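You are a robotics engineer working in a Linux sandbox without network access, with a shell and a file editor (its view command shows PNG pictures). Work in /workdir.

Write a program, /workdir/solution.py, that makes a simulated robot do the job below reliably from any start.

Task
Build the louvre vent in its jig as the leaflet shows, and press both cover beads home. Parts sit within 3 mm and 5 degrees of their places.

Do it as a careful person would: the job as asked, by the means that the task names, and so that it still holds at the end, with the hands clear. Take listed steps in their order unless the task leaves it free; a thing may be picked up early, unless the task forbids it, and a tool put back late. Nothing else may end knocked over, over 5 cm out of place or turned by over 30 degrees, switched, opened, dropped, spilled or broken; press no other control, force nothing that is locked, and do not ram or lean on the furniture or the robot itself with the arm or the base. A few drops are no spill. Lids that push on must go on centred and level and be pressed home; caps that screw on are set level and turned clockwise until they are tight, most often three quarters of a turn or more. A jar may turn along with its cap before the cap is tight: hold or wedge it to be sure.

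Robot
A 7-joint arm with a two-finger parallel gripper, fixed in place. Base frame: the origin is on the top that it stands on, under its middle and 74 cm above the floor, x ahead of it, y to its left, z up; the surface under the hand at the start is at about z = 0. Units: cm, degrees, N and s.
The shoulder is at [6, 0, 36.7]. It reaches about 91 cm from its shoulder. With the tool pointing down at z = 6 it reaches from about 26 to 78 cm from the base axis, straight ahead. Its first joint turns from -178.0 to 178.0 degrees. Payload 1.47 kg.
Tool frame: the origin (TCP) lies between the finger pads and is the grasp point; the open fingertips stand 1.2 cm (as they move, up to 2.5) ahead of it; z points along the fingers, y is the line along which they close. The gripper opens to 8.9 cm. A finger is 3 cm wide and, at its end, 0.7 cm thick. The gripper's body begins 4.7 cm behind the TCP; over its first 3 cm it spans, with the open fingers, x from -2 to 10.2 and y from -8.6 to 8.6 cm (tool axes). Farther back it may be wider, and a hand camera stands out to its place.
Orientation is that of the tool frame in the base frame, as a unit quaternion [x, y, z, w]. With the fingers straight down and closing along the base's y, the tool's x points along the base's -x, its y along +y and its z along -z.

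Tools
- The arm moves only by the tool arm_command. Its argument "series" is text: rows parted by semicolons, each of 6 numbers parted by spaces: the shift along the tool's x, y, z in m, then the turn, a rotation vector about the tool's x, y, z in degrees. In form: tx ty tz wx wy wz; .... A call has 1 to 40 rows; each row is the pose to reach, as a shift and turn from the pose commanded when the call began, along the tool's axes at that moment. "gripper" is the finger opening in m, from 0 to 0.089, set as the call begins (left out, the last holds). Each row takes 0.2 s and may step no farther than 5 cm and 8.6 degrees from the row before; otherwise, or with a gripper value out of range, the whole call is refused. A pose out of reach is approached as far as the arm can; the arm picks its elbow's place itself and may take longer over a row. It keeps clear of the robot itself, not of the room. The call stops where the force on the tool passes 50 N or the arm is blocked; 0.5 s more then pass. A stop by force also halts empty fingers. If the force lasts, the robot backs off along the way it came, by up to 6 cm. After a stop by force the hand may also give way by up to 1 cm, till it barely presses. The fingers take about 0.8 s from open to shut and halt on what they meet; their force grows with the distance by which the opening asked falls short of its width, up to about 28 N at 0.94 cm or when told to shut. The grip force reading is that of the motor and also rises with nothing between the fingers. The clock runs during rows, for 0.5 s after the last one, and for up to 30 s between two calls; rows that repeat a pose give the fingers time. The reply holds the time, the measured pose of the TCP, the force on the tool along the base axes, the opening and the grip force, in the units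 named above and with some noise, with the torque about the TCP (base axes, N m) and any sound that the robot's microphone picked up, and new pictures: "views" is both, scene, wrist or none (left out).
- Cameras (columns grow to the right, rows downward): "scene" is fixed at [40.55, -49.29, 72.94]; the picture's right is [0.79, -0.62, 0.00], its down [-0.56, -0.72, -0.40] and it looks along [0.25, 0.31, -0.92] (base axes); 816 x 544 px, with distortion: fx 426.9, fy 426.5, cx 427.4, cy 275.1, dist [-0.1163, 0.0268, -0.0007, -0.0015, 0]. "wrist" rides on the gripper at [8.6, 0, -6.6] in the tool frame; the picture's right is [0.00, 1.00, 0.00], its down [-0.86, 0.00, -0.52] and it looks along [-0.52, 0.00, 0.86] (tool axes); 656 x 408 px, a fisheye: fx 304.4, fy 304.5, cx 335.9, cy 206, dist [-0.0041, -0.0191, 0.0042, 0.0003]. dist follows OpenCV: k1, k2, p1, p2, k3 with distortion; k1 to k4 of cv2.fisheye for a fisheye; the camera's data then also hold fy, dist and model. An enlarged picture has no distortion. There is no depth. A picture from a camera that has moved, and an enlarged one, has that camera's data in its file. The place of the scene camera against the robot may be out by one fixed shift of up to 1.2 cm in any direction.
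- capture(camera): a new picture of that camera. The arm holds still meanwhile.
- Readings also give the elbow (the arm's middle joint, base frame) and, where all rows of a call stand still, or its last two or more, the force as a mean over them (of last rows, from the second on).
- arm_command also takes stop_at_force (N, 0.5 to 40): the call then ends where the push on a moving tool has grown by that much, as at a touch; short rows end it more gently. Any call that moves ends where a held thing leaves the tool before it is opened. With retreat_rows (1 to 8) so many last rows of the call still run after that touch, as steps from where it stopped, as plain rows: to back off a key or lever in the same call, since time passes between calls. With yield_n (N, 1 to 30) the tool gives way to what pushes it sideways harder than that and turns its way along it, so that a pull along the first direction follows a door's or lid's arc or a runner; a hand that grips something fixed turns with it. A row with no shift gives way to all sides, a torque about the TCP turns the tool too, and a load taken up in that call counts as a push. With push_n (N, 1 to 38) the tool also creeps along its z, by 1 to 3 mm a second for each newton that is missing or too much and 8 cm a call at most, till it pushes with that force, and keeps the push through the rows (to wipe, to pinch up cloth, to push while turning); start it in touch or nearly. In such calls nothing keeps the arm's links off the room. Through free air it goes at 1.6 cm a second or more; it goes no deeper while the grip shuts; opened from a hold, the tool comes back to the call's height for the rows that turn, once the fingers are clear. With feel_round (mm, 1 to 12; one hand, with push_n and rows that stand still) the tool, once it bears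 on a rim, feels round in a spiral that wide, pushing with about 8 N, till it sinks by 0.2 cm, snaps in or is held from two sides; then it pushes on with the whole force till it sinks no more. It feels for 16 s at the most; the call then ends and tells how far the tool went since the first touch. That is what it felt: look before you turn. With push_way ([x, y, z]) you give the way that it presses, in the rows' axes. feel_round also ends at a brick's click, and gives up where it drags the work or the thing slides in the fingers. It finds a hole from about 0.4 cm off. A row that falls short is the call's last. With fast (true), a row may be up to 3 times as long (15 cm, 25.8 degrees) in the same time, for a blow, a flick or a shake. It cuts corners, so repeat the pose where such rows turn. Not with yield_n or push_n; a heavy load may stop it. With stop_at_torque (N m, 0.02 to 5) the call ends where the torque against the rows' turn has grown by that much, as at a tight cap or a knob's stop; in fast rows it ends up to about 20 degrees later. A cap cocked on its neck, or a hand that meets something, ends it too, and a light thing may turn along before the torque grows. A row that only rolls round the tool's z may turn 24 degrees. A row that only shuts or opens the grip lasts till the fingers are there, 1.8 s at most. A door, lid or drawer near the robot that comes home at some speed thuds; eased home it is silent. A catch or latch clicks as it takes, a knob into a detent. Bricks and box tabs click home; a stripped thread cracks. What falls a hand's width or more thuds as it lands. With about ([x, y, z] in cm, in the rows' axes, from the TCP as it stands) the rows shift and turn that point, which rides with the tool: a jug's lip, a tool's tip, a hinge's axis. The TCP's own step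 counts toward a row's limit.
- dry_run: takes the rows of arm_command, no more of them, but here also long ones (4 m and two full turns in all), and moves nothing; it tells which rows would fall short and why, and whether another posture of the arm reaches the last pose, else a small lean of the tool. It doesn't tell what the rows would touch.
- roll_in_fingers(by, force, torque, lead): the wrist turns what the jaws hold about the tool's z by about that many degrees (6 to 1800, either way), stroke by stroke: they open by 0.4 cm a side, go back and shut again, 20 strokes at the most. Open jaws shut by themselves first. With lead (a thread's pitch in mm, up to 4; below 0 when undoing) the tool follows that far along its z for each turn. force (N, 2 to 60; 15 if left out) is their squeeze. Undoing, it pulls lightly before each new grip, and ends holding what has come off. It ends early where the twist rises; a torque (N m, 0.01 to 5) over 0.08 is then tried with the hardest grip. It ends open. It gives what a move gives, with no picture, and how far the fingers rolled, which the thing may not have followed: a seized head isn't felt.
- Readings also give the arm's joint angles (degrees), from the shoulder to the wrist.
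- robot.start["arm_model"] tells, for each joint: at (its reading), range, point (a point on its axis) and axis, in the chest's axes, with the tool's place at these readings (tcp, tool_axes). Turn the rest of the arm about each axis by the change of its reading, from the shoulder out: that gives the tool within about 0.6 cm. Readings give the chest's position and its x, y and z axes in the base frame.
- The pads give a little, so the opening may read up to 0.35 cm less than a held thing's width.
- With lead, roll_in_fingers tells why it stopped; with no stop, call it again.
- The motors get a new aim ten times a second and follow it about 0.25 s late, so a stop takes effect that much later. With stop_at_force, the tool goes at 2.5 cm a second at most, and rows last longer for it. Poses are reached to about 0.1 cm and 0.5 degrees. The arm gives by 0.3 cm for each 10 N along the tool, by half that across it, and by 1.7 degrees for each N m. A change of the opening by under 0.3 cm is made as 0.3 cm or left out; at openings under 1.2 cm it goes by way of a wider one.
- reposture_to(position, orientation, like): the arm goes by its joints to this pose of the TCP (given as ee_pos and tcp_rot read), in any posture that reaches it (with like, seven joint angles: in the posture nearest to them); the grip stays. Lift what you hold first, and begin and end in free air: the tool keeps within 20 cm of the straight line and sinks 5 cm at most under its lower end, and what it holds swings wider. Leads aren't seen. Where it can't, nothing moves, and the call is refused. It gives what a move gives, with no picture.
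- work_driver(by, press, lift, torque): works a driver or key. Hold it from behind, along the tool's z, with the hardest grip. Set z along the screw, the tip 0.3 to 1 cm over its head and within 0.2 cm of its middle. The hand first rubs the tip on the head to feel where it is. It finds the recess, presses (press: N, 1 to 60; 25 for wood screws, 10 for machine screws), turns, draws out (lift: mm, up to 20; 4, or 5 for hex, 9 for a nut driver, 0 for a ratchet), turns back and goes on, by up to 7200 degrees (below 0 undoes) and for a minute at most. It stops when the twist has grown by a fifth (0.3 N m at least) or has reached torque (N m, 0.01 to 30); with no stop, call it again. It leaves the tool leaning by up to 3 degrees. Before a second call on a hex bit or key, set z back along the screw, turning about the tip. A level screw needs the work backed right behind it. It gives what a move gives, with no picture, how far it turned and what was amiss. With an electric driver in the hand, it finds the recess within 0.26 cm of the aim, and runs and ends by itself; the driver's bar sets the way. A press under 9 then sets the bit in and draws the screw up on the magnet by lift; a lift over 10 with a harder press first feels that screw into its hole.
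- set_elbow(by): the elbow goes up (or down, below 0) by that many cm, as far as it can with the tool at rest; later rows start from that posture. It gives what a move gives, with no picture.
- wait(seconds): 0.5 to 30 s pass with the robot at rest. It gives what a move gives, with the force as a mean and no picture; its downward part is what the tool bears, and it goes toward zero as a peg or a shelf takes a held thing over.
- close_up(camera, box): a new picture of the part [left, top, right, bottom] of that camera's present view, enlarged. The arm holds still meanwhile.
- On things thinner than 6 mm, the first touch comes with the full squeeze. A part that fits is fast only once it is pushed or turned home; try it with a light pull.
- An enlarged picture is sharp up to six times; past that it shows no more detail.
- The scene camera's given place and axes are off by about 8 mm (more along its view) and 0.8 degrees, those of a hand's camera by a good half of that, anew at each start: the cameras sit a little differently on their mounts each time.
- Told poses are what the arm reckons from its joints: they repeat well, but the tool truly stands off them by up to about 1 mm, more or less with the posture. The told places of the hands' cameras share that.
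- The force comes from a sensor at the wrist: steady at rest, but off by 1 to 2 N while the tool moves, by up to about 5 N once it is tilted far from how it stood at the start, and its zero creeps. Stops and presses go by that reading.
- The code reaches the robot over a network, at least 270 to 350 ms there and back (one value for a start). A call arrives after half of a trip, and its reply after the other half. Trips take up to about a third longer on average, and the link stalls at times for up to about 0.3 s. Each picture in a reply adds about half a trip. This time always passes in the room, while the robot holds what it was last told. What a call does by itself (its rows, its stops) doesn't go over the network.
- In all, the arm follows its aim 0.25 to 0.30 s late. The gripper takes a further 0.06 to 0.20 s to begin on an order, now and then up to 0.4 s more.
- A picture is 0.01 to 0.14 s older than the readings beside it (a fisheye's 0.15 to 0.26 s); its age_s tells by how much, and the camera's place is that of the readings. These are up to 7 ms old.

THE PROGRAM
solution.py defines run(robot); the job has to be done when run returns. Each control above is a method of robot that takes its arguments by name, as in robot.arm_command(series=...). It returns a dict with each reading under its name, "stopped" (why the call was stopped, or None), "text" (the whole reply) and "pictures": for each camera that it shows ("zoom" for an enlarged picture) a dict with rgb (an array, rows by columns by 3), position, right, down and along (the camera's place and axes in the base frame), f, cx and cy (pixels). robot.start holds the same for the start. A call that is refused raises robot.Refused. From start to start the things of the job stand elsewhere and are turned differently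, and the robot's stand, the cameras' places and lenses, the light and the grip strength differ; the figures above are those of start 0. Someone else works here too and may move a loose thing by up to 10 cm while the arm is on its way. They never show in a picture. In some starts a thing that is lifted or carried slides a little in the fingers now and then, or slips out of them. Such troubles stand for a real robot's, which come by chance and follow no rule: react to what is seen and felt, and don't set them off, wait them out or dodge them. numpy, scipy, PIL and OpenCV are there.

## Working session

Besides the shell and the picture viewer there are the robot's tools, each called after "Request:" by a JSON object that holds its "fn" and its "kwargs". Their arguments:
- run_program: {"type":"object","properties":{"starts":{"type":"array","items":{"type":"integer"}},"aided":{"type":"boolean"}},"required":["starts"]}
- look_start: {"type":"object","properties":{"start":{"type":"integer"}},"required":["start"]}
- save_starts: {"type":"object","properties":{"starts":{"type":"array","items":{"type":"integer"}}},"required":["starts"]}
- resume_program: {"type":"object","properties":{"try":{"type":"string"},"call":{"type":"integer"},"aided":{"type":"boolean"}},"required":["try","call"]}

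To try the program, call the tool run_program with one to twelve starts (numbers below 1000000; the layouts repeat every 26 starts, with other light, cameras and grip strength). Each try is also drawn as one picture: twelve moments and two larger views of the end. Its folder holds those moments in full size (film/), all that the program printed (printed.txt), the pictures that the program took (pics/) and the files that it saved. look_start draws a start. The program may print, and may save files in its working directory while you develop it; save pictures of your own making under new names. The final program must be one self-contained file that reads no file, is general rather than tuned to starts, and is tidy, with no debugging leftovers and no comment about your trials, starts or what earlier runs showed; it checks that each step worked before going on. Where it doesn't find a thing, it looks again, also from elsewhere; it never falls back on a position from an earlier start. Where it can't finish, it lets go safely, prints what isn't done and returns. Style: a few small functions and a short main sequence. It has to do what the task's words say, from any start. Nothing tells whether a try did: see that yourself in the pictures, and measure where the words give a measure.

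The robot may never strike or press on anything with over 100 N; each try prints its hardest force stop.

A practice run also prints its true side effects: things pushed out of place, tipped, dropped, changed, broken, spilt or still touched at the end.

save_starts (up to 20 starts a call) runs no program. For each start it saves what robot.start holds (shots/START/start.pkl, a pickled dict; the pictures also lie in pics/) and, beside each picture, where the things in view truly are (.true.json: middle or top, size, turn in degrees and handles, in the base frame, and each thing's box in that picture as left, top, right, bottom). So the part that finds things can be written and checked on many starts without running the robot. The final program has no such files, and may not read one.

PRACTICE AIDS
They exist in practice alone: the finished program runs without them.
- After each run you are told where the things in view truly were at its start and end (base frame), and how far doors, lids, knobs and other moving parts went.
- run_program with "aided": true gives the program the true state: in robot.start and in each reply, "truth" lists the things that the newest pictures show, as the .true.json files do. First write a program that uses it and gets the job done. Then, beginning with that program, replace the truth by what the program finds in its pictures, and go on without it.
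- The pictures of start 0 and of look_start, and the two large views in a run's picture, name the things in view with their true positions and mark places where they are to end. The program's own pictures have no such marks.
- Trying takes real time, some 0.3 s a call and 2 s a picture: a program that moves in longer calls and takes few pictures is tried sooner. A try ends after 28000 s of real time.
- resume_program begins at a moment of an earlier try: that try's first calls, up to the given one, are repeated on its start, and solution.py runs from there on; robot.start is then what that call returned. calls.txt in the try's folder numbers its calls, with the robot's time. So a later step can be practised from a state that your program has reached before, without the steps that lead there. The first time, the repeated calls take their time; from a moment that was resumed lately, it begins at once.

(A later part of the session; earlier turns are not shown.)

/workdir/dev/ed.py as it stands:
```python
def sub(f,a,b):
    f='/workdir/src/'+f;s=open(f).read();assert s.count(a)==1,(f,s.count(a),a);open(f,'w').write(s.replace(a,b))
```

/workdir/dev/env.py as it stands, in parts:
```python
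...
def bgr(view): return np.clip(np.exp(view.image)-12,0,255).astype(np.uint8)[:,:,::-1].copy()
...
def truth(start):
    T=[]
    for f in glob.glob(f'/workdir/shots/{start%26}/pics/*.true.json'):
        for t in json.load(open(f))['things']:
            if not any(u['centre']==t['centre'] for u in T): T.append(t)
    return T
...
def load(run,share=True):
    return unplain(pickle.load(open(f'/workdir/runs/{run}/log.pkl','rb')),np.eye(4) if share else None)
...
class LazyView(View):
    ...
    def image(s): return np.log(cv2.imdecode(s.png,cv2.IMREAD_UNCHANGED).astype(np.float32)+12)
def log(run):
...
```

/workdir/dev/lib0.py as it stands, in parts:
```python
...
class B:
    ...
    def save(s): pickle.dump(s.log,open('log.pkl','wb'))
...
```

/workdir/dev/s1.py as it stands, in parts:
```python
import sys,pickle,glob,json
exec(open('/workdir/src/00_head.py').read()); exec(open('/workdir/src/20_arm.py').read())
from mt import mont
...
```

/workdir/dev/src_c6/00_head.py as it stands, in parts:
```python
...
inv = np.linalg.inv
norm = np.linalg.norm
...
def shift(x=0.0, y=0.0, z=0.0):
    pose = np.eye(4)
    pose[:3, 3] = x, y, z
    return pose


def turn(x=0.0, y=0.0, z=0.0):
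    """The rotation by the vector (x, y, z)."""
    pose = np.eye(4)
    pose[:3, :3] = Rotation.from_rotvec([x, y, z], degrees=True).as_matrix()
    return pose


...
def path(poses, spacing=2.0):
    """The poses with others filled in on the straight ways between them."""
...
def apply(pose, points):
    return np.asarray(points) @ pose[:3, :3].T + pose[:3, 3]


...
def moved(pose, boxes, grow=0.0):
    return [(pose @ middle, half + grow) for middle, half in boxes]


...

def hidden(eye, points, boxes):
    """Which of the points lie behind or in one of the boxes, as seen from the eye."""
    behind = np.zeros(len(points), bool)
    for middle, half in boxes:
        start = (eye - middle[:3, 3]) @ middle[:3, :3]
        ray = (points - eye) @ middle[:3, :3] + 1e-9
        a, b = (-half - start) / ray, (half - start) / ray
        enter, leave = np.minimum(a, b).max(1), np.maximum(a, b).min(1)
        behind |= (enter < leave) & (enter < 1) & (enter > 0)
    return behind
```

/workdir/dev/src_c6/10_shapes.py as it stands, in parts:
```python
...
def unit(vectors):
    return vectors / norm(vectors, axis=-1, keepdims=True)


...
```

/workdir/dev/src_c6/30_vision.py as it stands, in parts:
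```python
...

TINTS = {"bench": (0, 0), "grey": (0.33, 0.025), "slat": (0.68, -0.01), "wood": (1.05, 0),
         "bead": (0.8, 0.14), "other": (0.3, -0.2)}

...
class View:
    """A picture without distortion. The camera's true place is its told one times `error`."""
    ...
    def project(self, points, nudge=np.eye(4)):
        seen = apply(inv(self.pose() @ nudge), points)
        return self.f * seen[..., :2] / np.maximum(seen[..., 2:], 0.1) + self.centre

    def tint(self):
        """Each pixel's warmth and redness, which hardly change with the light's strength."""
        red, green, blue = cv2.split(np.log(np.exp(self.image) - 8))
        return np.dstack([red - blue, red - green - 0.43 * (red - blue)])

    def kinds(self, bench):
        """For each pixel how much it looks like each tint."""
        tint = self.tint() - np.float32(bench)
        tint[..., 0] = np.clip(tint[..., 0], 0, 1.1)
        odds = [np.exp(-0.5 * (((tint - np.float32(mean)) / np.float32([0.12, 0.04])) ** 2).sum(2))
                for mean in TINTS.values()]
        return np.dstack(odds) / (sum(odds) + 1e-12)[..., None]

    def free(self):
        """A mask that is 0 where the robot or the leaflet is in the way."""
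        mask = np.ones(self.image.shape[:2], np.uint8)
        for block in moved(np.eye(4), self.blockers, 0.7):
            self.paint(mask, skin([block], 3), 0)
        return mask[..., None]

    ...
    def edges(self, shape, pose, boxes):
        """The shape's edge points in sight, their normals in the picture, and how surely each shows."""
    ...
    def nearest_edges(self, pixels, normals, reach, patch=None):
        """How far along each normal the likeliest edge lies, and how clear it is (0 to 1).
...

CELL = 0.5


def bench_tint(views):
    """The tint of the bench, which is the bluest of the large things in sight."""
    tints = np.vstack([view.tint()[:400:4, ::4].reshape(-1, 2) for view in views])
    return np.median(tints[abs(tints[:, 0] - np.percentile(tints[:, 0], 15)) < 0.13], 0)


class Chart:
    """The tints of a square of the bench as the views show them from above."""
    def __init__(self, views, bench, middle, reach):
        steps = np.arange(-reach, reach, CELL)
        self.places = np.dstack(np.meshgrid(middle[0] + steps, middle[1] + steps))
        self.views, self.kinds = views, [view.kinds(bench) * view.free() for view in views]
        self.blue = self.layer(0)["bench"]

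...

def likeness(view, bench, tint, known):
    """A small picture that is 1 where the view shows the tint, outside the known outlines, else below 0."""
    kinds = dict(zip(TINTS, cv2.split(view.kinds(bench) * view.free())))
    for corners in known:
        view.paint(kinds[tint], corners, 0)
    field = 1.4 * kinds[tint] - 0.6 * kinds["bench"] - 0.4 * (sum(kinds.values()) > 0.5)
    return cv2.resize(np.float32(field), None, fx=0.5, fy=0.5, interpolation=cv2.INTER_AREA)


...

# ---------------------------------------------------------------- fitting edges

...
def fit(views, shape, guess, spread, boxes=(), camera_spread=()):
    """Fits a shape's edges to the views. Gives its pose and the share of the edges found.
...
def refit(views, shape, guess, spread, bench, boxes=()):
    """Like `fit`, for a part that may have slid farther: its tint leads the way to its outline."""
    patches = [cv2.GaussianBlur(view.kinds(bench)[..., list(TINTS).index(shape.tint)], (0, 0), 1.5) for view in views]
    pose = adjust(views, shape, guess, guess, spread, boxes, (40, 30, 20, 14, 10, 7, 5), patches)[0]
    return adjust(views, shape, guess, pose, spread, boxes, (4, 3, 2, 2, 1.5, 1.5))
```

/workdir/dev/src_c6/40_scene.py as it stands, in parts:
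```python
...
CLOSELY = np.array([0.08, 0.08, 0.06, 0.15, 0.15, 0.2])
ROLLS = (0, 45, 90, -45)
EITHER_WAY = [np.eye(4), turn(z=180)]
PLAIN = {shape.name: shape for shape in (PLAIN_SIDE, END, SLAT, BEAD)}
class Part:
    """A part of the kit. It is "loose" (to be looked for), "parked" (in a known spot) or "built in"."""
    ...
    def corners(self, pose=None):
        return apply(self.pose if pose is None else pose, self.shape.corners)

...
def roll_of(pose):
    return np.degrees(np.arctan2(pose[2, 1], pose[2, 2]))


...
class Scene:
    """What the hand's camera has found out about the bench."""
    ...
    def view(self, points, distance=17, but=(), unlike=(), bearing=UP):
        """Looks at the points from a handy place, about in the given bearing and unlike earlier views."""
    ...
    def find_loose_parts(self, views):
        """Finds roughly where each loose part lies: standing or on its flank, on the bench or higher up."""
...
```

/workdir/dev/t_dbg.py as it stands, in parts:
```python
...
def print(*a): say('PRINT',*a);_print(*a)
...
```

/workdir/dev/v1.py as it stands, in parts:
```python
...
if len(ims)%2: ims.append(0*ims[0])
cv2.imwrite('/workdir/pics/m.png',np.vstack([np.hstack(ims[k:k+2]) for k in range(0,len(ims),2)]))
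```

```bash
cd /workdir/dev && python3 - <<'E'
from ed import sub
import re
s=open('/workdir/src/00_head.py').read()
i=s.index('def hidden(')
s=s[:i]+'''def passage(eye, rays, middles, half):
    """Where rays (columns) from the eye enter and leave a box, or each of many, in multiples of their length."""
    axes = np.swapaxes(middles[..., :3, :3], -1, -2)
    pace = 1 / (axes @ rays + 1e-9)
    nearest, spread = axes @ (middles[..., :3, 3:] - eye[:, None]) * pace, half[:, None] * abs(pace)
    return (nearest - spread).max(-2), (nearest + spread).min(-2)


def free_run(eye, rays, boxes):
    """How far each of the rays goes till it meets one of the boxes."""
    run = np.full(rays.shape[1], 1e3)
    for middle, half in boxes:
        enter, leave = passage(eye, rays, middle, half)
        run = np.where((0 < enter) & (enter < leave), np.minimum(run, enter), run)
    return run


def hidden(eye, points, boxes):
    return free_run(eye, (points - eye).T, boxes) < 1
'''
open('/workdir/src/00_head.py','w').write(s)
s=open('/workdir/src/30_vision.py').read()
i=s.index('def likeness(');j=s.index('# ---------------------------------------------------------------- fitting edges')
s=s[:i]+'''class Backdrop:
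    """A coarse grid of a view's rays: how far each goes among the known things, and its `worth`,
    which tells how much its pixel speaks for (1) or against (-1) a part of some tint before these."""

    def __init__(self, view, bench, tint, fixtures, parts, count=64):
        grid = np.indices((count, count)).reshape(2, -1)[::-1].T
        pixels = (grid + 0.5) * view.size / count - 0.5
        rays = view.pose()[:3, :3] @ unit(np.c_[pixels - view.centre, np.full(len(grid), view.f)]).T
        self.eye, self.rays = np.float32(view.pose()[:3, 3]), np.float32(rays)
        self.depth = np.float32(free_run(self.eye, rays, fixtures + moved(np.eye(4), view.blockers, 0.5)))
        self.cell = np.float32(self.eye[2] * view.size[0] / count / view.f)
        kinds = cv2.resize(view.kinds(bench), (count, count), interpolation=cv2.INTER_AREA)
        kinds = dict(zip(TINTS, kinds.reshape(len(grid), -1).T))
        warm = kinds["slat"] + kinds["wood"] + kinds["bead"]
        expected = 1 - warm
        for part in parts:
            before = free_run(self.eye, rays, moved(part.pose, part.shape.boxes, 0.2)) < self.depth
            expected[before] = (warm + kinds[part.shape.tint])[before] / 2
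            self.depth = np.minimum(self.depth, np.float32(free_run(self.eye, rays, part.boxes())))
        self.worth = (warm + kinds[tint]) / 2 - expected

    def spots(self):
        """Where the rays end that speak for the part."""
        return (self.eye[:, None] + self.rays * self.depth).T[self.worth > 0.3]

    def covered(self, middles, half):
        """For each pose of a box, the worth of what it covers, in square centimetres."""
        enter, leave = passage(self.eye, self.rays, np.float32(middles), np.float32(half))
        cover = np.clip(0.5 + (np.minimum(leave, self.depth) - enter) / (2 * self.cell), 0, 1)
        return cover @ self.worth * self.cell ** 2


def scattered(poses, spread, random):
    """The poses, each shifted and turned at random."""
    steps = spread * random.normal(size=(len(poses), 6))
    nudges = np.tile(np.eye(4), (len(poses), 1, 1))
    nudges[:, :3, :3], nudges[:, :3, 3] = Rotation.from_rotvec(steps[:, 3:], degrees=True).as_matrix(), steps[:, :3]
    return poses @ nudges


def match_outline(backdrops, shape, spots, random):
    """The three poses of the shape whose outlines suit the backdrops best, bred from random ones at the spots."""
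    def scores(poses):
        return sum(backdrop.covered(poses, shape.size / 2 - 0.03) for backdrop in backdrops)

    poses = np.array([shift(*spot + UP * random.uniform(0.3, 2.5)) @ turn(z=random.uniform(0, 180))
                      @ turn(x=random.choice(ROLLS)) for spot in random.choice(spots, 500)])
    score, spread = scores(poses), np.array([shape.size[0] / 6, 1, 1, 20, 6, 8])
    for scale, kept in zip(np.geomspace(1, 0.07, 20), np.repeat([48, 24, 12, 6, 3], 4)):
        poses = np.repeat(poses[np.argsort(-score)[:kept]], 288 // kept, 0)
        changed = random.random((288, 6)) < 0.5
        changed[::288 // kept] = False
        poses = scattered(poses, scale * spread * changed, random)
        score = scores(poses)
        best = score.reshape(kept, -1).argmax(1) + np.arange(0, 288, 288 // kept)
        poses, score = poses[best], score[best]
    return poses[np.argsort(-score)] @ shift(z=shape.size[2] / 2), score.max() / len(backdrops)


'''+s[j:]
s=s.replace('CELL = 0.5\n','CELL = 0.5\nROLLS = (0, 0, 45, 90, 90, -45)\n')
open('/workdir/src/30_vision.py','w').write(s)
sub('40_scene.py','ROLLS = (0, 45, 90, -45)\n','')
E
cat > cases.py <<'E'
from env import *
class Blob:
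    def __init__(s,b,tint): s.pose=np.eye(4);s.shape=type('S',(),dict(boxes=[b],tint=tint));s.boxes=lambda:[b]
def split(boxes):
    fx,parts=[],[]
    for m,h in boxes:
        t='slat' if np.allclose(h,[6.5,.22,1.92]) else 'bead' if np.allclose(h,[12.6,1.03,.45]) else 'wood' if abs(h[2]-2)<1e-6 and abs(h[1]-4)>.01 else None
        (parts.append(Blob((m,h),t)) if t else fx.append((m,h)))
    return fx,parts
def cases(run):
    L=log(run);V=L['views'];L['bench']=L.get('bench',None) if L.get('bench',None) is not None else bench_tint(V[:9]);G={}
    for k,f in enumerate(L['fits']):
        if len(f['views'])==2 and f['views'][1]==f['views'][0]+1 and f['shape'] in PLAIN and norm(f['V'][0].told-f['V'][1].told)>1: G.setdefault(tuple(f['views']),[]).append(f)
    for vs,fs in G.items():
        yield L,vs,fs
def show(items,cols=4,w=320,out='/workdir/pics/m.png'):
    ims=[]
    for v,shape,pose,boxes,label in items:
        s=w/v.size[0];im=cv2.resize(bgr(v),(w,int(v.size[1]*s)),interpolation=cv2.INTER_AREA)
        if pose is not None:
            pts,nn,_=v.edges(shape,pose,boxes)
            if len(pts):
                px=v.project(apply(pose,pts));gap,cl=v.nearest_edges(px,nn,1.5)
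                for p,g,c in zip(px,gap,cl):
                    q=(p+.5)*s-.5;im[int(round(q[1]))%len(im),int(round(q[0]))%w]=(0,255,0) if c>.15 and abs(g)<1.5 else (0,0,255)
        cv2.putText(im,label,(3,14),0,.5,(0,255,255),1);ims.append(im)
    h=max(len(i) for i in ims);ims=[np.pad(i,((0,h-len(i)),(0,0),(0,0))) for i in ims]
    while len(ims)%cols: ims.append(0*ims[0])
    cv2.imwrite(out,np.vstack([np.hstack(ims[k:k+cols]) for k in range(0,len(ims),cols)]))
E
cat > c1.py <<'E'
from cases import *
rng=np.random.default_rng(0)
for run in sys.argv[2:]:
    n=0
    for L,vs,fs in cases(run):
        f=max(fs,key=lambda f:f['share'])
        if sys.argv[1]!='all' and f['shape']!=sys.argv[1]: continue
        t0=time.time();S=PLAIN[f['shape']];fx,parts=split(f['boxes'])
        B=[Backdrop(v,L['bench'],S.tint,fx,parts) for v in f['V']];spots=np.vstack([b.spots() for b in B])
        c0=apply(fs[1]['guess'],S.corners).mean(0);spots=spots[norm(spots-c0,axis=1)<20]
        if len(spots)<30: print(run,vs,'nothing');continue
        if abs(f['pose'][:2,3]-L['jig'][:2,3]).max()>55 and f['shape']=='slat': continue
        P,sc=match_outline(B,S,spots,rng);t1=time.time()-t0
        R=[fit(f['V'],S,p,[.3,.2,.2,2,.5,.5],f['boxes']) for p in P];R2=[refit(f['V'],S,p,[.3,.2,.2,2,.5,.5],L['bench'],f['boxes']) for p in P[:1]]
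        p,s=max(R+R2,key=lambda r:r[1]);c=lambda p:apply(p,S.corners).mean(0);ro=lambda p:(roll_of(p)+45)%180-45
        print(run,vs,f['shape'],f"old {f['share']:.2f} | sc {sc:.0f} fit",np.array([r[1] for r in R]),f"re {R2[0][1]:.2f} roll {ro(P[0]):.0f}>{ro(p):.0f} pitch {np.degrees(p[2,0]):.0f}",apply(inv(L['jig']),c(p)).round(1),f'd_outl {norm(c(p)-c(P[0])):.2f} d_old {norm(c(p)-c(f["pose"])):.2f} {t1:.1f}s',flush=True)
        n+=1
        if n>=8: break
E
export OMP_NUM_THREADS=1; (python3 c1.py slat 020_start10 019_start12 019_start24 020_start51 > /tmp/a.txt 2>&1 &  python3 c1.py slat 019_start19 019_start5 020_start30 018_start49 017_start6 > /tmp/b.txt 2>&1; wait); cat /tmp/a.txt /tmp/b.txt | grep -v nothing
```

```text
Traceback (most recent call last):
  File "/workdir/dev/c1.py", line 9, in <module>
    B=[Backdrop(v,L['bench'],S.tint,fx,parts) for v in f['V']];spots=np.vstack([b.spots() for b in B])
       ~~~~~~~~^^^^^^^^^^^^^^^^^^^^^^^^^^^^^^
  File "/workdir/src/30_vision.py", line 176, in __init__
    kinds = cv2.resize(view.kinds(bench), (count, count), interpolation=cv2.INTER_AREA)
cv2.error: OpenCV(4.12.0) /io/opencv/modules/imgproc/src/resize.cpp:4045: error: (-215:Assertion failed) func != 0 && cn <= 4 in function 'resize'

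Traceback (most recent call last):
  File "/workdir/dev/c1.py", line 9, in <module>
    B=[Backdrop(v,L['bench'],S.tint,fx,parts) for v in f['V']];spots=np.vstack([b.spots() for b in B])
       ~~~~~~~~^^^^^^^^^^^^^^^^^^^^^^^^^^^^^^
  File "/workdir/src/30_vision.py", line 176, in __init__
    kinds = cv2.resize(view.kinds(bench), (count, count), interpolation=cv2.INTER_AREA)
cv2.error: OpenCV(4.12.0) /io/opencv/modules/imgproc/src/resize.cpp:4045: error: (-215:Assertion failed) func != 0 && cn <= 4 in function 'resize'
```

```bash
cd /workdir/dev && python3 - <<'E'
from ed import sub
sub('30_vision.py','''        kinds = cv2.resize(view.kinds(bench), (count, count), interpolation=cv2.INTER_AREA)
        kinds = dict(zip(TINTS, kinds.reshape(len(grid), -1).T))
''','''        kinds = {name: cv2.resize(kind, (count, count), interpolation=cv2.INTER_AREA).ravel()
                 for name, kind in view.kinds(bench).items()}
''')
sub('30_vision.py','''        return np.dstack(odds) / (sum(odds) + 1e-12)[..., None]''','''        return dict(zip(TINTS, np.array(odds) / (sum(odds) + 1e-12)))''')
sub('30_vision.py','''        self.views, self.kinds = views, [view.kinds(bench) * view.free() for view in views]
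''','''        self.views = views
        self.kinds = [np.dstack([*view.kinds(bench).values()]) * view.free() for view in views]
''')
sub('30_vision.py','view.kinds(bench)[..., list(TINTS).index(shape.tint)]','view.kinds(bench)[shape.tint]')
E
export OMP_NUM_THREADS=1; (python3 c1.py slat 020_start10 019_start12 019_start24 020_start51 > /tmp/a.txt 2>&1 &  python3 c1.py slat 019_start19 019_start5 020_start30 018_start49 017_start6 > /tmp/b.txt 2>&1; wait); cat /tmp/a.txt /tmp/b.txt | grep -v nothing
```

```text
020_start10 (37, 38) slat old 0.87 | sc 31 fit [0.59 0.47 0.51] re 0.48 roll 88>89 pitch -2 [23.3  5.1  1.5] d_outl 0.49 d_old 1.72 1.4s
020_start10 (52, 53) slat old 0.47 | sc 39 fit [0.55 0.54 0.52] re 0.54 roll 68>67 pitch -5 [36.7  5.2  2.9] d_outl 0.20 d_old 0.50 1.2s
019_start12 (59, 60) slat old 0.77 | sc 46 fit [0.76 0.77 0.77] re 0.77 roll 93>91 pitch 0 [ 21.1 -17.9   0.2] d_outl 0.05 d_old 0.00 0.9s
019_start12 (64, 65) slat old 0.63 | sc 19 fit [0.67 0.6  0.52] re 0.88 roll 86>90 pitch 0 [ 11.3 -22.4   0.3] d_outl 0.09 d_old 0.16 0.8s
019_start12 (86, 87) slat old 0.84 | sc 45 fit [0.84 0.62 0.64] re 0.84 roll 93>90 pitch 0 [ 11.3 -22.4   0.3] d_outl 0.05 d_old 0.00 0.7s
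019_start12 (91, 92) slat old 0.52 | sc 29 fit [0.79 0.79 0.79] re 0.80 roll 86>87 pitch -0 [ 30.5 -22.7   0.4] d_outl 0.04 d_old 0.54 0.9s
019_start12 (113, 114) slat old 0.60 | sc 48 fit [0.63 0.65 0.63] re 0.63 roll 93>90 pitch 0 [ 30.5 -22.7   0.4] d_outl 0.17 d_old 0.05 0.9s
019_start12 (115, 116) slat old 0.83 | sc 44 fit [0.83 0.83 0.84] re 0.63 roll 88>90 pitch 0 [ 30.5 -22.7   0.3] d_outl 0.09 d_old 0.05 0.8s
019_start12 (118, 119) slat old 0.71 | sc 47 fit [0.75 0.69 0.7 ] re 0.70 roll 92>92 pitch -1 [ 23.2 -16.5   0.4] d_outl 0.08 d_old 0.03 0.9s
019_start12 (123, 124) slat old 0.54 | sc 31 fit [0.71 0.72 0.71] re 0.77 roll 89>90 pitch 0 [ 30.5 -22.9   0.4] d_outl 0.07 d_old 0.63 0.8s
019_start24 (48, 49) slat old 0.54 | sc 47 fit [0.51 0.51 0.5 ] re 0.50 roll 90>90 pitch -0 [ 16.9 -23.9   0.4] d_outl 0.01 d_old 0.08 1.0s
019_start24 (59, 60) slat old 0.57 | sc 47 fit [0.51 0.51 0.51] re 0.51 roll 87>90 pitch 0 [ 16.9 -23.9   0.3] d_outl 0.06 d_old 0.08 1.0s
019_start24 (83, 84) slat old 0.54 | sc 47 fit [0.48 0.47 0.48] re 0.47 roll 92>90 pitch 0 [ 16.9 -23.9   0.3] d_outl 0.07 d_old 0.08 1.2s
019_start24 (277, 278) slat old 0.51 | sc 47 fit [0.51 0.52 0.51] re 0.52 roll 88>90 pitch -0 [ 16.9 -23.9   0.3] d_outl 0.04 d_old 0.00 1.0s
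019_start24 (288, 289) slat old 0.61 | sc 49 fit [0.5 0.5 0.5] re 0.50 roll 88>90 pitch 0 [ 16.9 -23.9   0.3] d_outl 0.04 d_old 0.01 1.0s
019_start24 (290, 291) slat old 0.57 | sc 46 fit [0.52 0.52 0.51] re 0.52 roll 87>90 pitch -0 [ 16.9 -23.9   0.3] d_outl 0.02 d_old 0.08 1.0s
019_start24 (301, 302) slat old 0.51 | sc 47 fit [0.46 0.51 0.47] re 0.47 roll 90>90 pitch -0 [ 16.9 -23.9   0.4] d_outl 0.10 d_old 0.10 1.1s
019_start24 (312, 313) slat old 0.53 | sc 49 fit [0.53 0.53 0.53] re 0.53 roll 88>90 pitch -0 [ 16.9 -23.9   0.3] d_outl 0.05 d_old 0.00 1.3s
019_start19 (50, 51) slat old 0.73 | sc 34 fit [0.73 0.73 0.73] re 0.73 roll 90>90 pitch -0 [ 23.2 -13.4   0.3] d_outl 0.03 d_old 0.00 1.1s
019_start19 (55, 56) slat old 0.46 | sc 24 fit [0.81 0.82 0.83] re 0.76 roll 86>90 pitch -0 [ 50.4 -16.4   0.2] d_outl 0.15 d_old 5.50 1.0s
019_start19 (66, 67) slat old 0.70 | sc 48 fit [0.7 0.7 0.7] re 0.70 roll 87>90 pitch 0 [ 50.4 -16.4   0.3] d_outl 0.04 d_old 0.00 1.0s
019_start19 (71, 72) slat old 0.90 | sc 27 fit [0.75 0.85 0.64] re 0.73 roll 91>88 pitch 0 [ 50.4 -16.6   0.2] d_outl 0.12 d_old 0.07 1.1s
019_start19 (76, 77) slat old 0.66 | sc 27 fit [0.76 0.67 0.62] re 0.68 roll 89>90 pitch 0 [45.8 -3.6  0.4] d_outl 0.03 d_old 0.13 1.2s
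019_start19 (87, 88) slat old 0.67 | sc 46 fit [0.67 0.67 0.67] re 0.67 roll 88>90 pitch 0 [45.8 -3.6  0.3] d_outl 0.06 d_old 0.00 1.2s
019_start19 (98, 99) slat old 0.53 | sc 49 fit [0.53 0.53 0.53] re 0.53 roll 90>90 pitch -0 [45.8 -3.6  0.3] d_outl 0.11 d_old 0.00 1.3s
019_start19 (100, 101) slat old 0.72 | sc 45 fit [0.7  0.7  0.71] re 0.71 roll 90>90 pitch 0 [45.8 -3.7  0.3] d_outl 0.07 d_old 0.08 1.1s
020_start30 (47, 48) slat old 0.84 | sc 44 fit [0.1  0.12 0.1 ] re 0.11 roll 87>88 pitch -5 [26.7  5.8  7. ] d_outl 0.40 d_old 6.87 1.0s
020_start30 (65, 66) slat old 0.81 | sc 20 fit [0.38 0.38 0.41] re 0.15 roll 29>25 pitch 2 [38.8  5.   2.3] d_outl 0.37 d_old 0.62 1.0s
018_start49 (55, 56) slat old 0.83 | sc 21 fit [0.82 0.83 0.82] re 0.83 roll -4>-1 pitch -0 [35.8  4.8  2.5] d_outl 0.03 d_old 0.01 1.1s
```

```bash
cd /workdir/dev && cat > c2.py <<'E'
from cases import *
rng=np.random.default_rng(0);items=[];ex=[]
for a in sys.argv[1:]:
    run,n=a.split(':')
    for L,vs,fs in cases(run):
        if vs[0]!=int(n): continue
        f=max(fs,key=lambda f:f['share']);S=PLAIN[f['shape']];fx,parts=split(f['boxes'])
        B=[Backdrop(v,L['bench'],S.tint,fx,parts) for v in f['V']];spots=np.vstack([b.spots() for b in B])
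        P,sc=match_outline(B,S,spots,rng);p,s=max((fit(f['V'],S,p,[.3,.2,.2,2,.5,.5],f['boxes']) for p in P),key=lambda r:r[1])
        print(a,sc,s,sum(b.covered((f['pose']@shift(z=-S.size[2]/2))[None],S.size/2) for b in B)/2)
        for v,b in zip(f['V'],B):
            items.append((v,S,p,f['boxes'],a[4:]))
            w=View.__new__(View);w.size=np.array([64,64]);w.image=np.log(np.repeat((b.worth.reshape(64,64,1)+1)*127,3,2)+12).astype(np.float32);items.append((w,S,None,[],''))
show(items)
E
python3 c2.py 020_start10:37 020_start10:52 020_start30:47 020_start30:65
```

```text
020_start10:37 31.232618 0.5869058295964126 [18.43]
020_start10:52 38.82386 0.5457532331352675 [16.72]
020_start30:47 44.28145 0.13286794648051192 [14.55]
020_start30:65 19.653322 0.4117538347810017 [17.37]
```

View /workdir/pics/m.png

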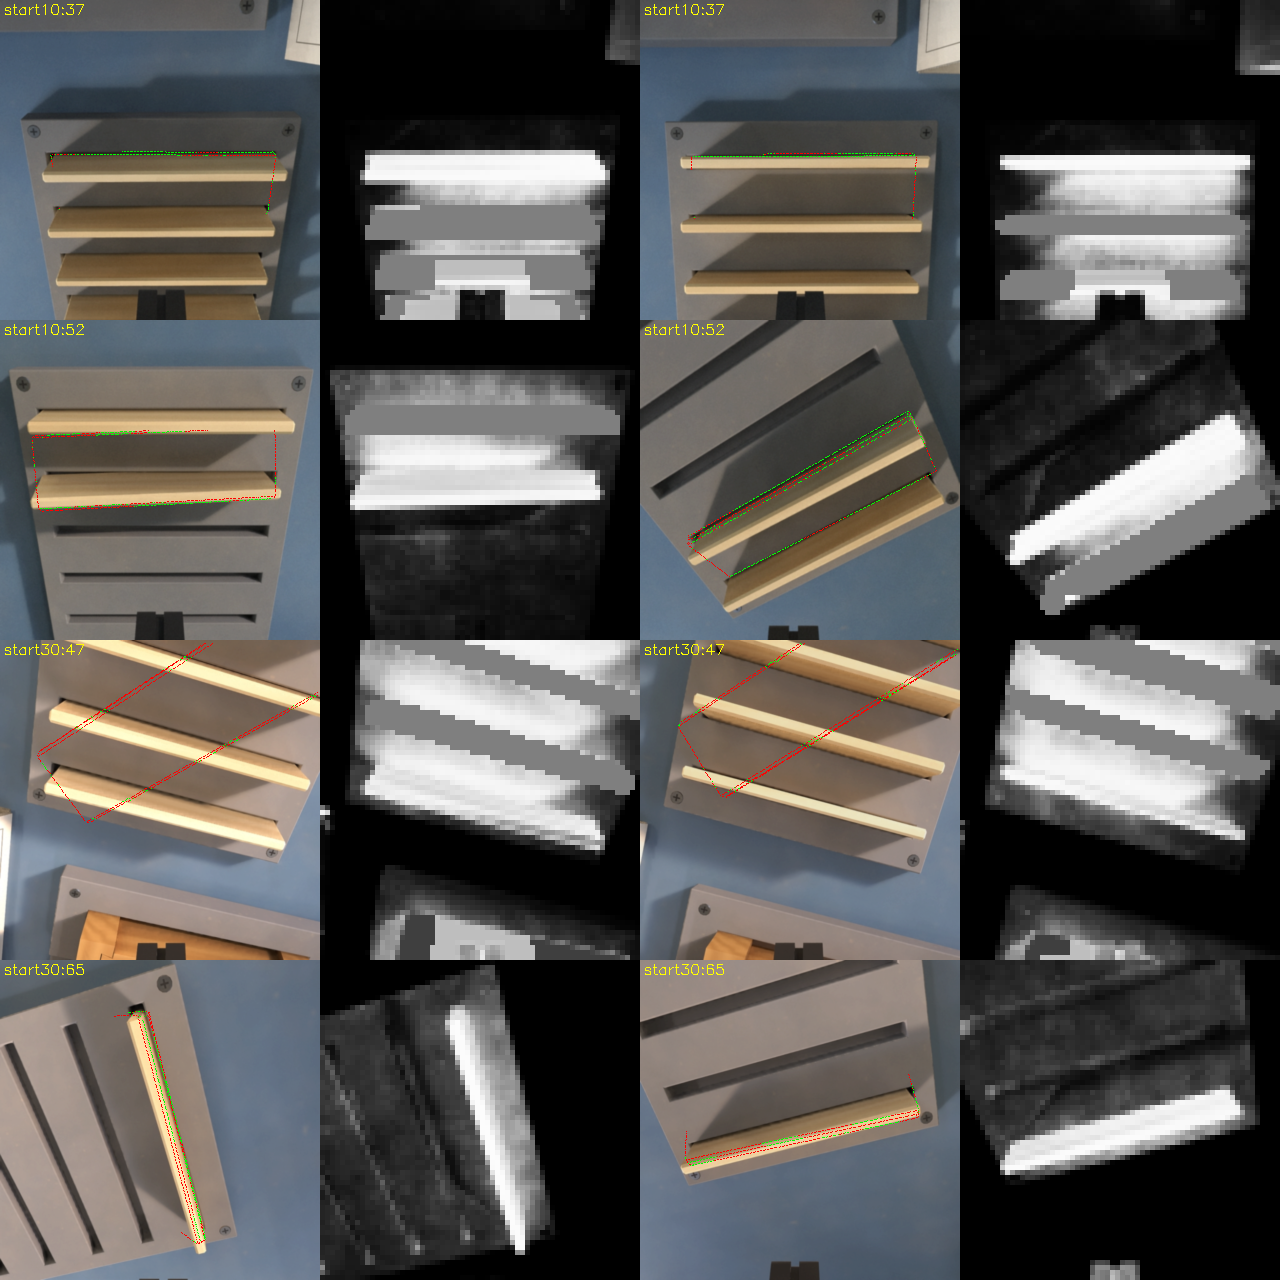

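```bash
cd /workdir/dev && cat > c3.py <<'E'
from cases import *
import os
rows=[];rng=np.random.default_rng(0)
runs=[os.path.basename(os.path.dirname(f)) for f in sorted(glob.glob('/workdir/runs/0[12]*/log.pkl')) if os.path.basename(os.path.dirname(f))[:3] in('018','020')]
for ri,run in enumerate(runs):
    L=log(run);V=L['views']
    if len(V)<20: continue
    bench=bench_tint(V[:9])
    t=np.vstack([np.c_[v.tint()[:400:4,::4].reshape(-1,2),v.image[:400:4,::4,1].ravel()] for v in V[:9]]);bb=np.median(t[abs(t[:,0]-bench[0])<.1,2])
    done=set()
    for f in L['fits']:
        if f['share']<.85 or f['shape'] not in PLAIN or not f['boxes']: continue
        for v in f['V']:
            if v.n in done: continue
            done.add(v.n);fx,parts=split(f['boxes']+moved(f['pose'],f['S'].boxes));n=96
            grid=np.indices((n,n)).reshape(2,-1)[::-1].T;px=(grid+.5)*v.size/n-.5
            rays=v.pose()[:3,:3]@unit(np.c_[px-v.centre,np.full(len(grid),v.f)]).T;eye=v.pose()[:3,3]
            grey=moved(L['jig'],JIG.boxes+RACK)
            D=[free_run(eye,rays,[BENCH]),free_run(eye,rays,grey)]+[free_run(eye,rays,[p.shape.boxes[0] for p in parts if p.shape.tint==k]) for k in('slat','wood','bead')]+[free_run(eye,rays,moved(np.eye(4),v.blockers+STAND,1.5))-5]
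            lab=np.argmin(D,0).reshape(n,n).astype(np.uint8);ok=cv2.erode(lab,np.ones((3,3)))==cv2.dilate(lab,np.ones((3,3)))
            loc=apply(inv(L['jig']),(eye[:,None]+rays*np.min(D,0)).T);ok&=((abs(loc[:,0])<45)&(abs(loc[:,1])<25)).reshape(n,n)
            feat=np.dstack([v.tint()-bench,v.image[...,1]-bb]).astype(np.float32);feat=cv2.resize(feat,(n,n),interpolation=cv2.INTER_AREA)
            for c in range(5):
                x=feat[ok&(lab==c)];l=loc[(ok&(lab==c)).ravel()]
                if len(x): k=rng.choice(len(x),min(len(x),150),replace=False);rows.append(np.c_[x[k],np.full(len(k),c),np.full(len(k),ri),np.full(len(k),v.n),l[k]])
            del v.__dict__['image']
np.save('/tmp/px.npy',np.vstack(rows))
E
python3 c3.py && python3 - <<'E'
import numpy as np,cv2
X=np.load('/tmp/px.npy');print(X.shape)
col=[(255,120,0),(160,160,160),(0,255,255),(0,128,255),(0,0,200)]
out=[]
for a,b,ra,rb in ((0,1,(-.3,1.7),(-.2,.3)),(0,2,(-.3,1.7),(-1.8,1.2))):
    im=np.zeros((600,640,3),np.uint8)
    for x in X[np.random.permutation(len(X))[:90000]]:
        i,j=int((x[a]-ra[0])/(ra[1]-ra[0])*640),int(600-(x[b]-rb[0])/(rb[1]-rb[0])*600)
        if 0<=i<640 and 0<=j<600: im[j,i]=col[int(x[3])]
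    for g in np.arange(0,1.7,.5): cv2.putText(im,f'{g}',(int((g-ra[0])/2*640),595),0,.4,(255,255,255))
    for g in np.arange(-2,2,.1 if b==1 else .5): cv2.putText(im,f'{g:.1f}',(0,int(600-(g-rb[0])/(rb[1]-rb[0])*600)),0,.4,(255,255,255))
    out.append(im)
cv2.imwrite('/workdir/pics/m.png',np.hstack(out))
E
```

```text
(319428, 9)
```

View /workdir/pics/m.png

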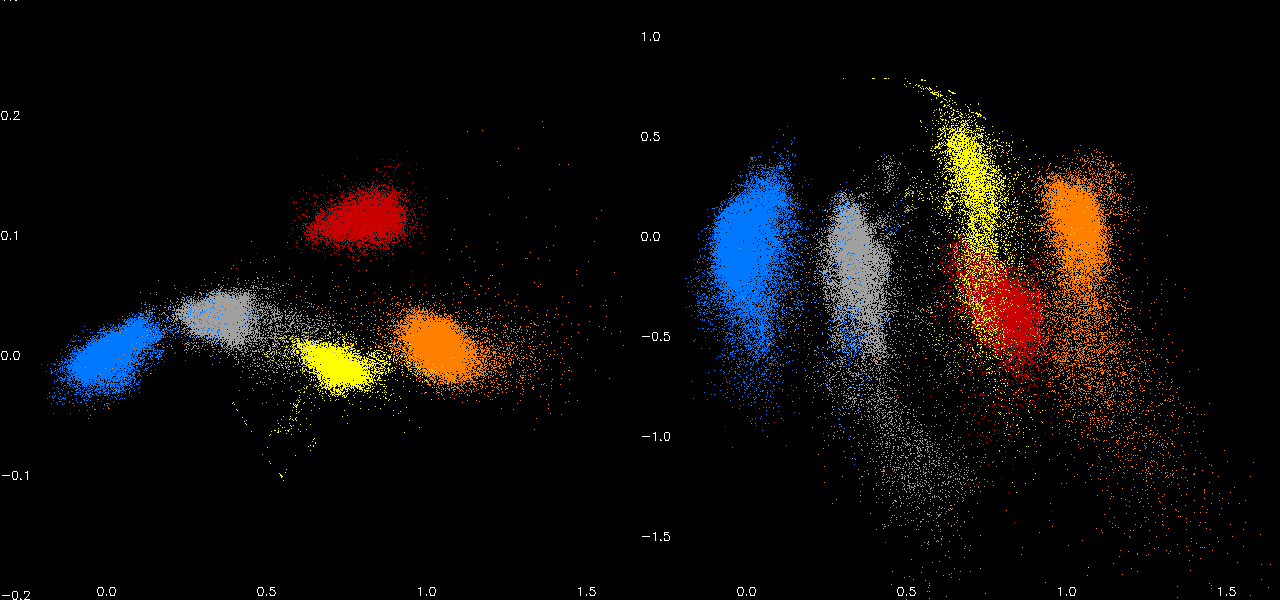

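```bash
cd /workdir/dev && python3 - <<'E'
import numpy as np,cv2
X=np.load('/tmp/px.npy');X=X[((X[:,3]==1)&(X[:,6]>21)&(X[:,6]<40)&(abs(X[:,7]-5)<6.5))|(X[:,3]==2)];print(len(X),(X[:,3]==2).sum())
col=[(255,120,0),(160,160,160),(0,255,255),(0,128,255),(0,0,200)]
out=[]
for a,b,ra,rb in ((0,1,(-.3,1.7),(-.2,.3)),(0,2,(-.3,1.7),(-1.8,1.2))):
    im=np.zeros((600,640,3),np.uint8)
    for x in X[np.random.permutation(len(X))[:90000]]:
        i,j=int((x[a]-ra[0])/(ra[1]-ra[0])*640),int(600-(x[b]-rb[0])/(rb[1]-rb[0])*600)
        if 0<=i<640 and 0<=j<600: im[j,i]=col[int(x[3])]
    for g in np.arange(0,1.7,.5): cv2.putText(im,f'{g}',(int((g-ra[0])/2*640),595),0,.4,(255,255,255))
    for g in np.arange(-2,2,.1 if b==1 else .5): cv2.putText(im,f'{g:.1f}',(0,int(600-(g-rb[0])/(rb[1]-rb[0])*600)),0,.4,(255,255,255))
    out.append(im)
cv2.imwrite('/workdir/pics/m.png',np.hstack(out))
y=X[:,3]==2
from scipy.optimize import minimize
for cols in([0],[0,1],[0,2],[0,1,2]):
    A=np.c_[X[:,cols],np.ones(len(X))];w=np.where(y,1/y.sum(),1/(~y).sum())
    r=minimize(lambda c:(w*np.logaddexp(0,-(2*y-1)*(A@c))).sum(),np.zeros(A.shape[1]));p=A@r.x>0
    print(cols,r.x.round(2),(r.x/r.x[0]).round(3),'miss slat',(~p[y]).mean().round(3),'false',p[~y].mean().round(3))
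E
```

```text
43622 33830
[0] [ 36.6  -22.23] [ 1.    -0.607] miss slat 0.013 false 0.031
[0, 1] [  39.57 -503.34  -15.29] [  1.    -12.719  -0.386] miss slat 0.002 false 0.002
[0, 2] [ 37.57   5.13 -23.14] [ 1.     0.137 -0.616] miss slat 0.01 false 0.019
[0, 1, 2] [  34.63 -466.64    4.36  -12.35] [  1.    -13.475   0.126  -0.357] miss slat 0.002 false 0.001
```

View /workdir/pics/m.png

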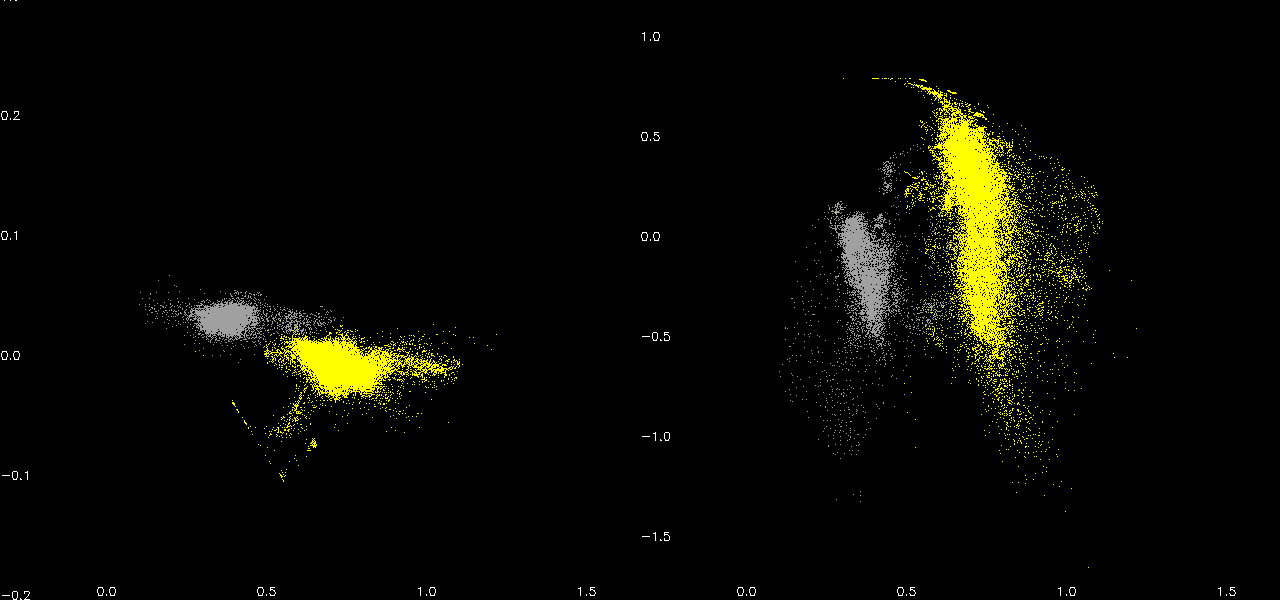

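```bash
cd /workdir/dev && python3 - <<'E'
import numpy as np
from scipy.optimize import minimize
from scipy.special import logsumexp
X=np.load('/tmp/px.npy');rng=np.random.default_rng(0)
c=X[:,3].astype(int)
bleed=(c==1)&(X[:,0]>.48)&(X[:,0]<.8)
k=np.r_[np.concatenate([rng.choice(np.where(c==i)[0],6000) for i in range(5)]),rng.choice(np.where(bleed&(X[:,6]>19))[0],1500),rng.choice(np.where(bleed)[0],1000)]
F=X[k,:3]+rng.normal(size=(len(k),3))*[.035,.008,.15];y=c[k]
def logp(x,F):
    t=np.c_[np.clip(F[:,0]+x[12]*F[:,2],0,1.1),F[:,1]]
    l=-.5*(((t[:,None]-x[:10].reshape(5,2))/x[10:12])**2).sum(2);return l-logsumexp(l,1,keepdims=True)
x0=np.array([0,0,.33,.025,.68,-.01,1.05,0,.8,.14,.12,.04,0]);m0=np.array([0,0,.36,.03,.73,-.01,1.05,.005,.75,.115])
def loss(x): return -np.log(.01+np.exp(logp(x,F)[np.arange(len(y)),y])).mean()+.0005*(((x[:10]-m0)/np.tile([.05,.01],5))**2).sum()
r=minimize(loss,x0);print(r.x.round(3),r.fun,loss(x0))
for x in(x0,r.x,np.array([0,0,.38,.03,.73,-.015,1.05,.005,.76,.12,.09,.02,.12])):
    P=np.exp(logp(x,F));print(np.array([P[y==i].mean(0) for i in range(5)]+[P[30000:31500].mean(0)]).round(2))
E
```

```text
[ 0.057  0.008  0.426  0.027  0.777 -0.019  1.1    0.013  0.746  0.123
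  0.099  0.018  0.094] 0.10432891289274966 0.2826957928641749
[[0.84 0.16 0.   0.   0.  ]
 [0.01 0.73 0.25 0.   0.01]
 [0.   0.01 0.84 0.15 0.  ]
 [0.   0.   0.02 0.97 0.  ]
 [0.   0.   0.01 0.01 0.98]
 [0.   0.42 0.56 0.   0.01]]
[[0.94 0.06 0.   0.   0.  ]
 [0.03 0.95 0.03 0.   0.  ]
 [0.   0.03 0.93 0.05 0.  ]
 [0.   0.   0.04 0.95 0.  ]
 [0.   0.   0.   0.   1.  ]
 [0.   0.95 0.05 0.   0.  ]]
[[0.9  0.1  0.   0.   0.  ]
 [0.01 0.93 0.06 0.   0.  ]
 [0.   0.   0.91 0.09 0.  ]
 [0.   0.   0.02 0.97 0.  ]
 [0.   0.   0.   0.   1.  ]
 [0.   0.82 0.18 0.   0.  ]]
```

```bash
cd /workdir/dev && python3 - <<'E'
from ed import sub
sub('30_vision.py','''TINTS = {"bench": (0, 0), "grey": (0.33, 0.025), "slat": (0.68, -0.01), "wood": (1.05, 0),
         "bead": (0.8, 0.14), "other": (0.3, -0.2)}''','''TINTS = {"bench": (0, 0.005), "grey": (0.4, 0.028), "slat": (0.77, -0.019), "wood": (1.1, 0.013),
         "bead": (0.75, 0.12), "other": (0.3, -0.14)}''')
sub('30_vision.py','''        """Each pixel's warmth and redness, which hardly change with the light's strength."""''','''        """Each pixel's warmth and redness, which hardly change with the light: shade is only a little warmer."""''')
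sub('30_vision.py','np.dstack([red - blue, red','np.dstack([red - blue + 0.09 * green, red')
sub('30_vision.py','np.float32([0.12, 0.04])','np.float32([0.1, 0.019])')
sub('30_vision.py','(sum(odds) + 1e-12)','(sum(odds) + 1e-15)')
E
sed -i "s/L\['bench'\]=L.get('bench',None) if L.get('bench',None) is not None else bench_tint(V\[:9\])/L['bench']=bench_tint(V[:9])/" cases.py
cat > c4.py <<'E'
from cases import *
# survey regression on logged sweeps
for run in sys.argv[1:]:
    L=log(run);V=L['views'][:9];n=int(run.split('start')[1]);b=bench_tint(V)
    sc,j=Chart(V,b,(30,8),60).best('grey',30,20.8,1.2)
    s=Scene.__new__(Scene);s.bench=b;s.parts=[Part(x) for x in (PLAIN_SIDE,PLAIN_SIDE,END,END,BEAD,BEAD)];s.jig=L['jig'];s.card=L.get('card',[])
    S=[];_b=Chart.best
    def best(*a,**k): r=_b(*a,**k);S.append(r[0]);return r
    Chart.best=best;s.find_loose_parts(V);Chart.best=_b
    T=truth(n);e=[min([norm(np.array(t['centre'][:2])-p.corners().mean(0)[:2]) for t in T if p.name in t['name']]+[99]) for p in s.parts]
    print(run,f'jig {sc:.2f} off',norm(j[:2,3]-L['jig'][:2,3]).round(1) if L['jig'] is not None else None,np.round(e,1),np.round(S,1),flush=True)
E
export OMP_NUM_THREADS=1; (python3 c4.py $(cd ../runs; ls -d 018_* 019_*) > /tmp/a.txt 2>&1 &  python3 c4.py $(cd ../runs; ls -d 020_* 017_*) > /tmp/b.txt 2>&1; wait); cat /tmp/a.txt /tmp/b.txt;python3 c2.py 020_start10:37 020_start10:52 020_start30:47 020_start30:65
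```

```text
018_start26 jig 1.34 off 0.0 [0.  1.6 0.  0.  0.1 0.1] [1.2 1.  1.  0.7 0.7 1.2 1.2 1.3 1.3]
018_start29 jig 1.29 off 0.1 [0.1 0.1 0.1 0.1 0.1 0.1] [1.2 1.1 0.9 0.5 0.5 1.2 1.1 1.3 1.3]
018_start30 jig 1.37 off 0.1 [0.2 0.1 0.1 0.1 0.3 0.6] [1.2 1.2 1.3 1.3 1.3 1.1 1.2]
018_start35 jig 1.37 off 0.1 [0.  0.  0.  0.2 0.1 0.1] [1.2 1.1 1.2 1.2 1.3 1.3]
018_start39 jig 1.32 off None [0.1 1.6 0.1 0.  0.1 0.1] [1.2 1.1 1.  0.6 0.5 1.2 1.2 1.3 1.3]
018_start40 jig 1.27 off 0.1 [0.1 1.5 0.1 0.1 0.1 0.1] [1.2 0.9 0.9 0.7 0.7 1.2 1.2 1.4 1.2]
018_start42 jig 1.36 off 0.0 [0.1 0.1 0.1 0.1 0.1 0.2] [1.2 1.2 1.2 1.2 1.2 1.1]
018_start47 jig 1.39 off 0.3 [0.1 0.1 0.1 0.1 0.2 0.1] [1.2 1.1 1.2 1.2 1.3 1.3]
018_start49 jig 1.27 off 0.4 [0.1 0.2 0.  0.1 0.1 0.2] [1.3 1.2 1.2 1.1 0.9 1.1 0.7 1.3 1.2]
Traceback (most recent call last):
  File "/workdir/dev/c4.py", line 4, in <module>
    L=log(run);V=L['views'][:9];n=int(run.split('start')[1]);b=bench_tint(V)
  File "/workdir/dev/env.py", line 39, in log
    f=glob.glob(f'/workdir/runs/{run}*/log.pkl')[0];L=pickle.load(open(f,'rb'));V=[]
      ~~~~~~~~~~~~~~~~~~~~~~~~~~~~~~~~~~~~~~~~~~^^^
IndexError: list index out of range
017_start5 jig 1.36 off 0.1 [0.1 0.1 0.1 0.1 0.1 0.1] [1.2 1.2 1.2 1.2 1.3 1.2]
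017_start6 jig 1.36 off 0.1 [0.  0.  0.2 0.1 0.1 0.1] [1.2 1.2 1.2 1.2 1.3 1.3]
020_start10 jig 1.19 off 0.0 [0.1 0.1 0.  0.1 0.  0.1] [1.1 1.1 1.2 1.  0.8 1.  0.6 1.3 1.2]
020_start15 jig 1.34 off 0.0 [0.1 1.4 0.  0.  0.1 0.1] [1.2 1.  0.8 0.4 0.4 1.2 1.2 1.3 1.2]
020_start29 jig 1.29 off 0.1 [0.1 0.1 0.1 0.  0.1 0.1] [1.2 1.1 0.9 0.5 0.6 1.2 1.1 1.3 1.3]
020_start30 jig 1.37 off 0.4 [0.2 0.1 0.1 0.1 0.3 0.6] [1.2 1.2 1.3 1.2 1.3 1.1 1.2]
020_start35 jig 1.37 off 0.1 [0.  0.  0.  0.2 0.1 0.1] [1.2 1.1 1.2 1.2 1.3 1.3]
020_start39 jig 1.30 off 0.1 [0.1 0.1 0.2 0.1 0.1 0.1] [1.2 1.1 1.  0.6 0.5 1.2 1.2 1.2 1.2]
020_start40 jig 1.27 off 0.0 [0.1 1.4 0.1 0.1 0.1 0.1] [1.2 0.9 0.9 0.7 0.7 1.2 1.2 1.4 1.3]
020_start47 jig 1.39 off 0.2 [0.1 0.1 0.2 0.1 0.2 0.1] [1.2 1.2 1.2 1.2 1.3 1.3]
020_start51 jig 1.35 off 0.3 [0.1 0.1 0.2 0.1 0.1 0.1] [1.2 1.2 1.2 1.2 1.3 1.3]
020_start7 jig 1.35 off 0.1 [0.2 1.7 0.1 0.1 0.2 0.2] [1.2 1.  1.  0.6 0.6 1.2 1.2 1.3 1.3]
020_start10:37 17.266525 0.8876356060061785 [17.14]
020_start10:52 24.141102 0.7981314878892735 [-9.52]
020_start30:47 17.34831 0.856444759206799 [16.67]
020_start30:65 18.078712 0.8654179673950748 [17.55]
```

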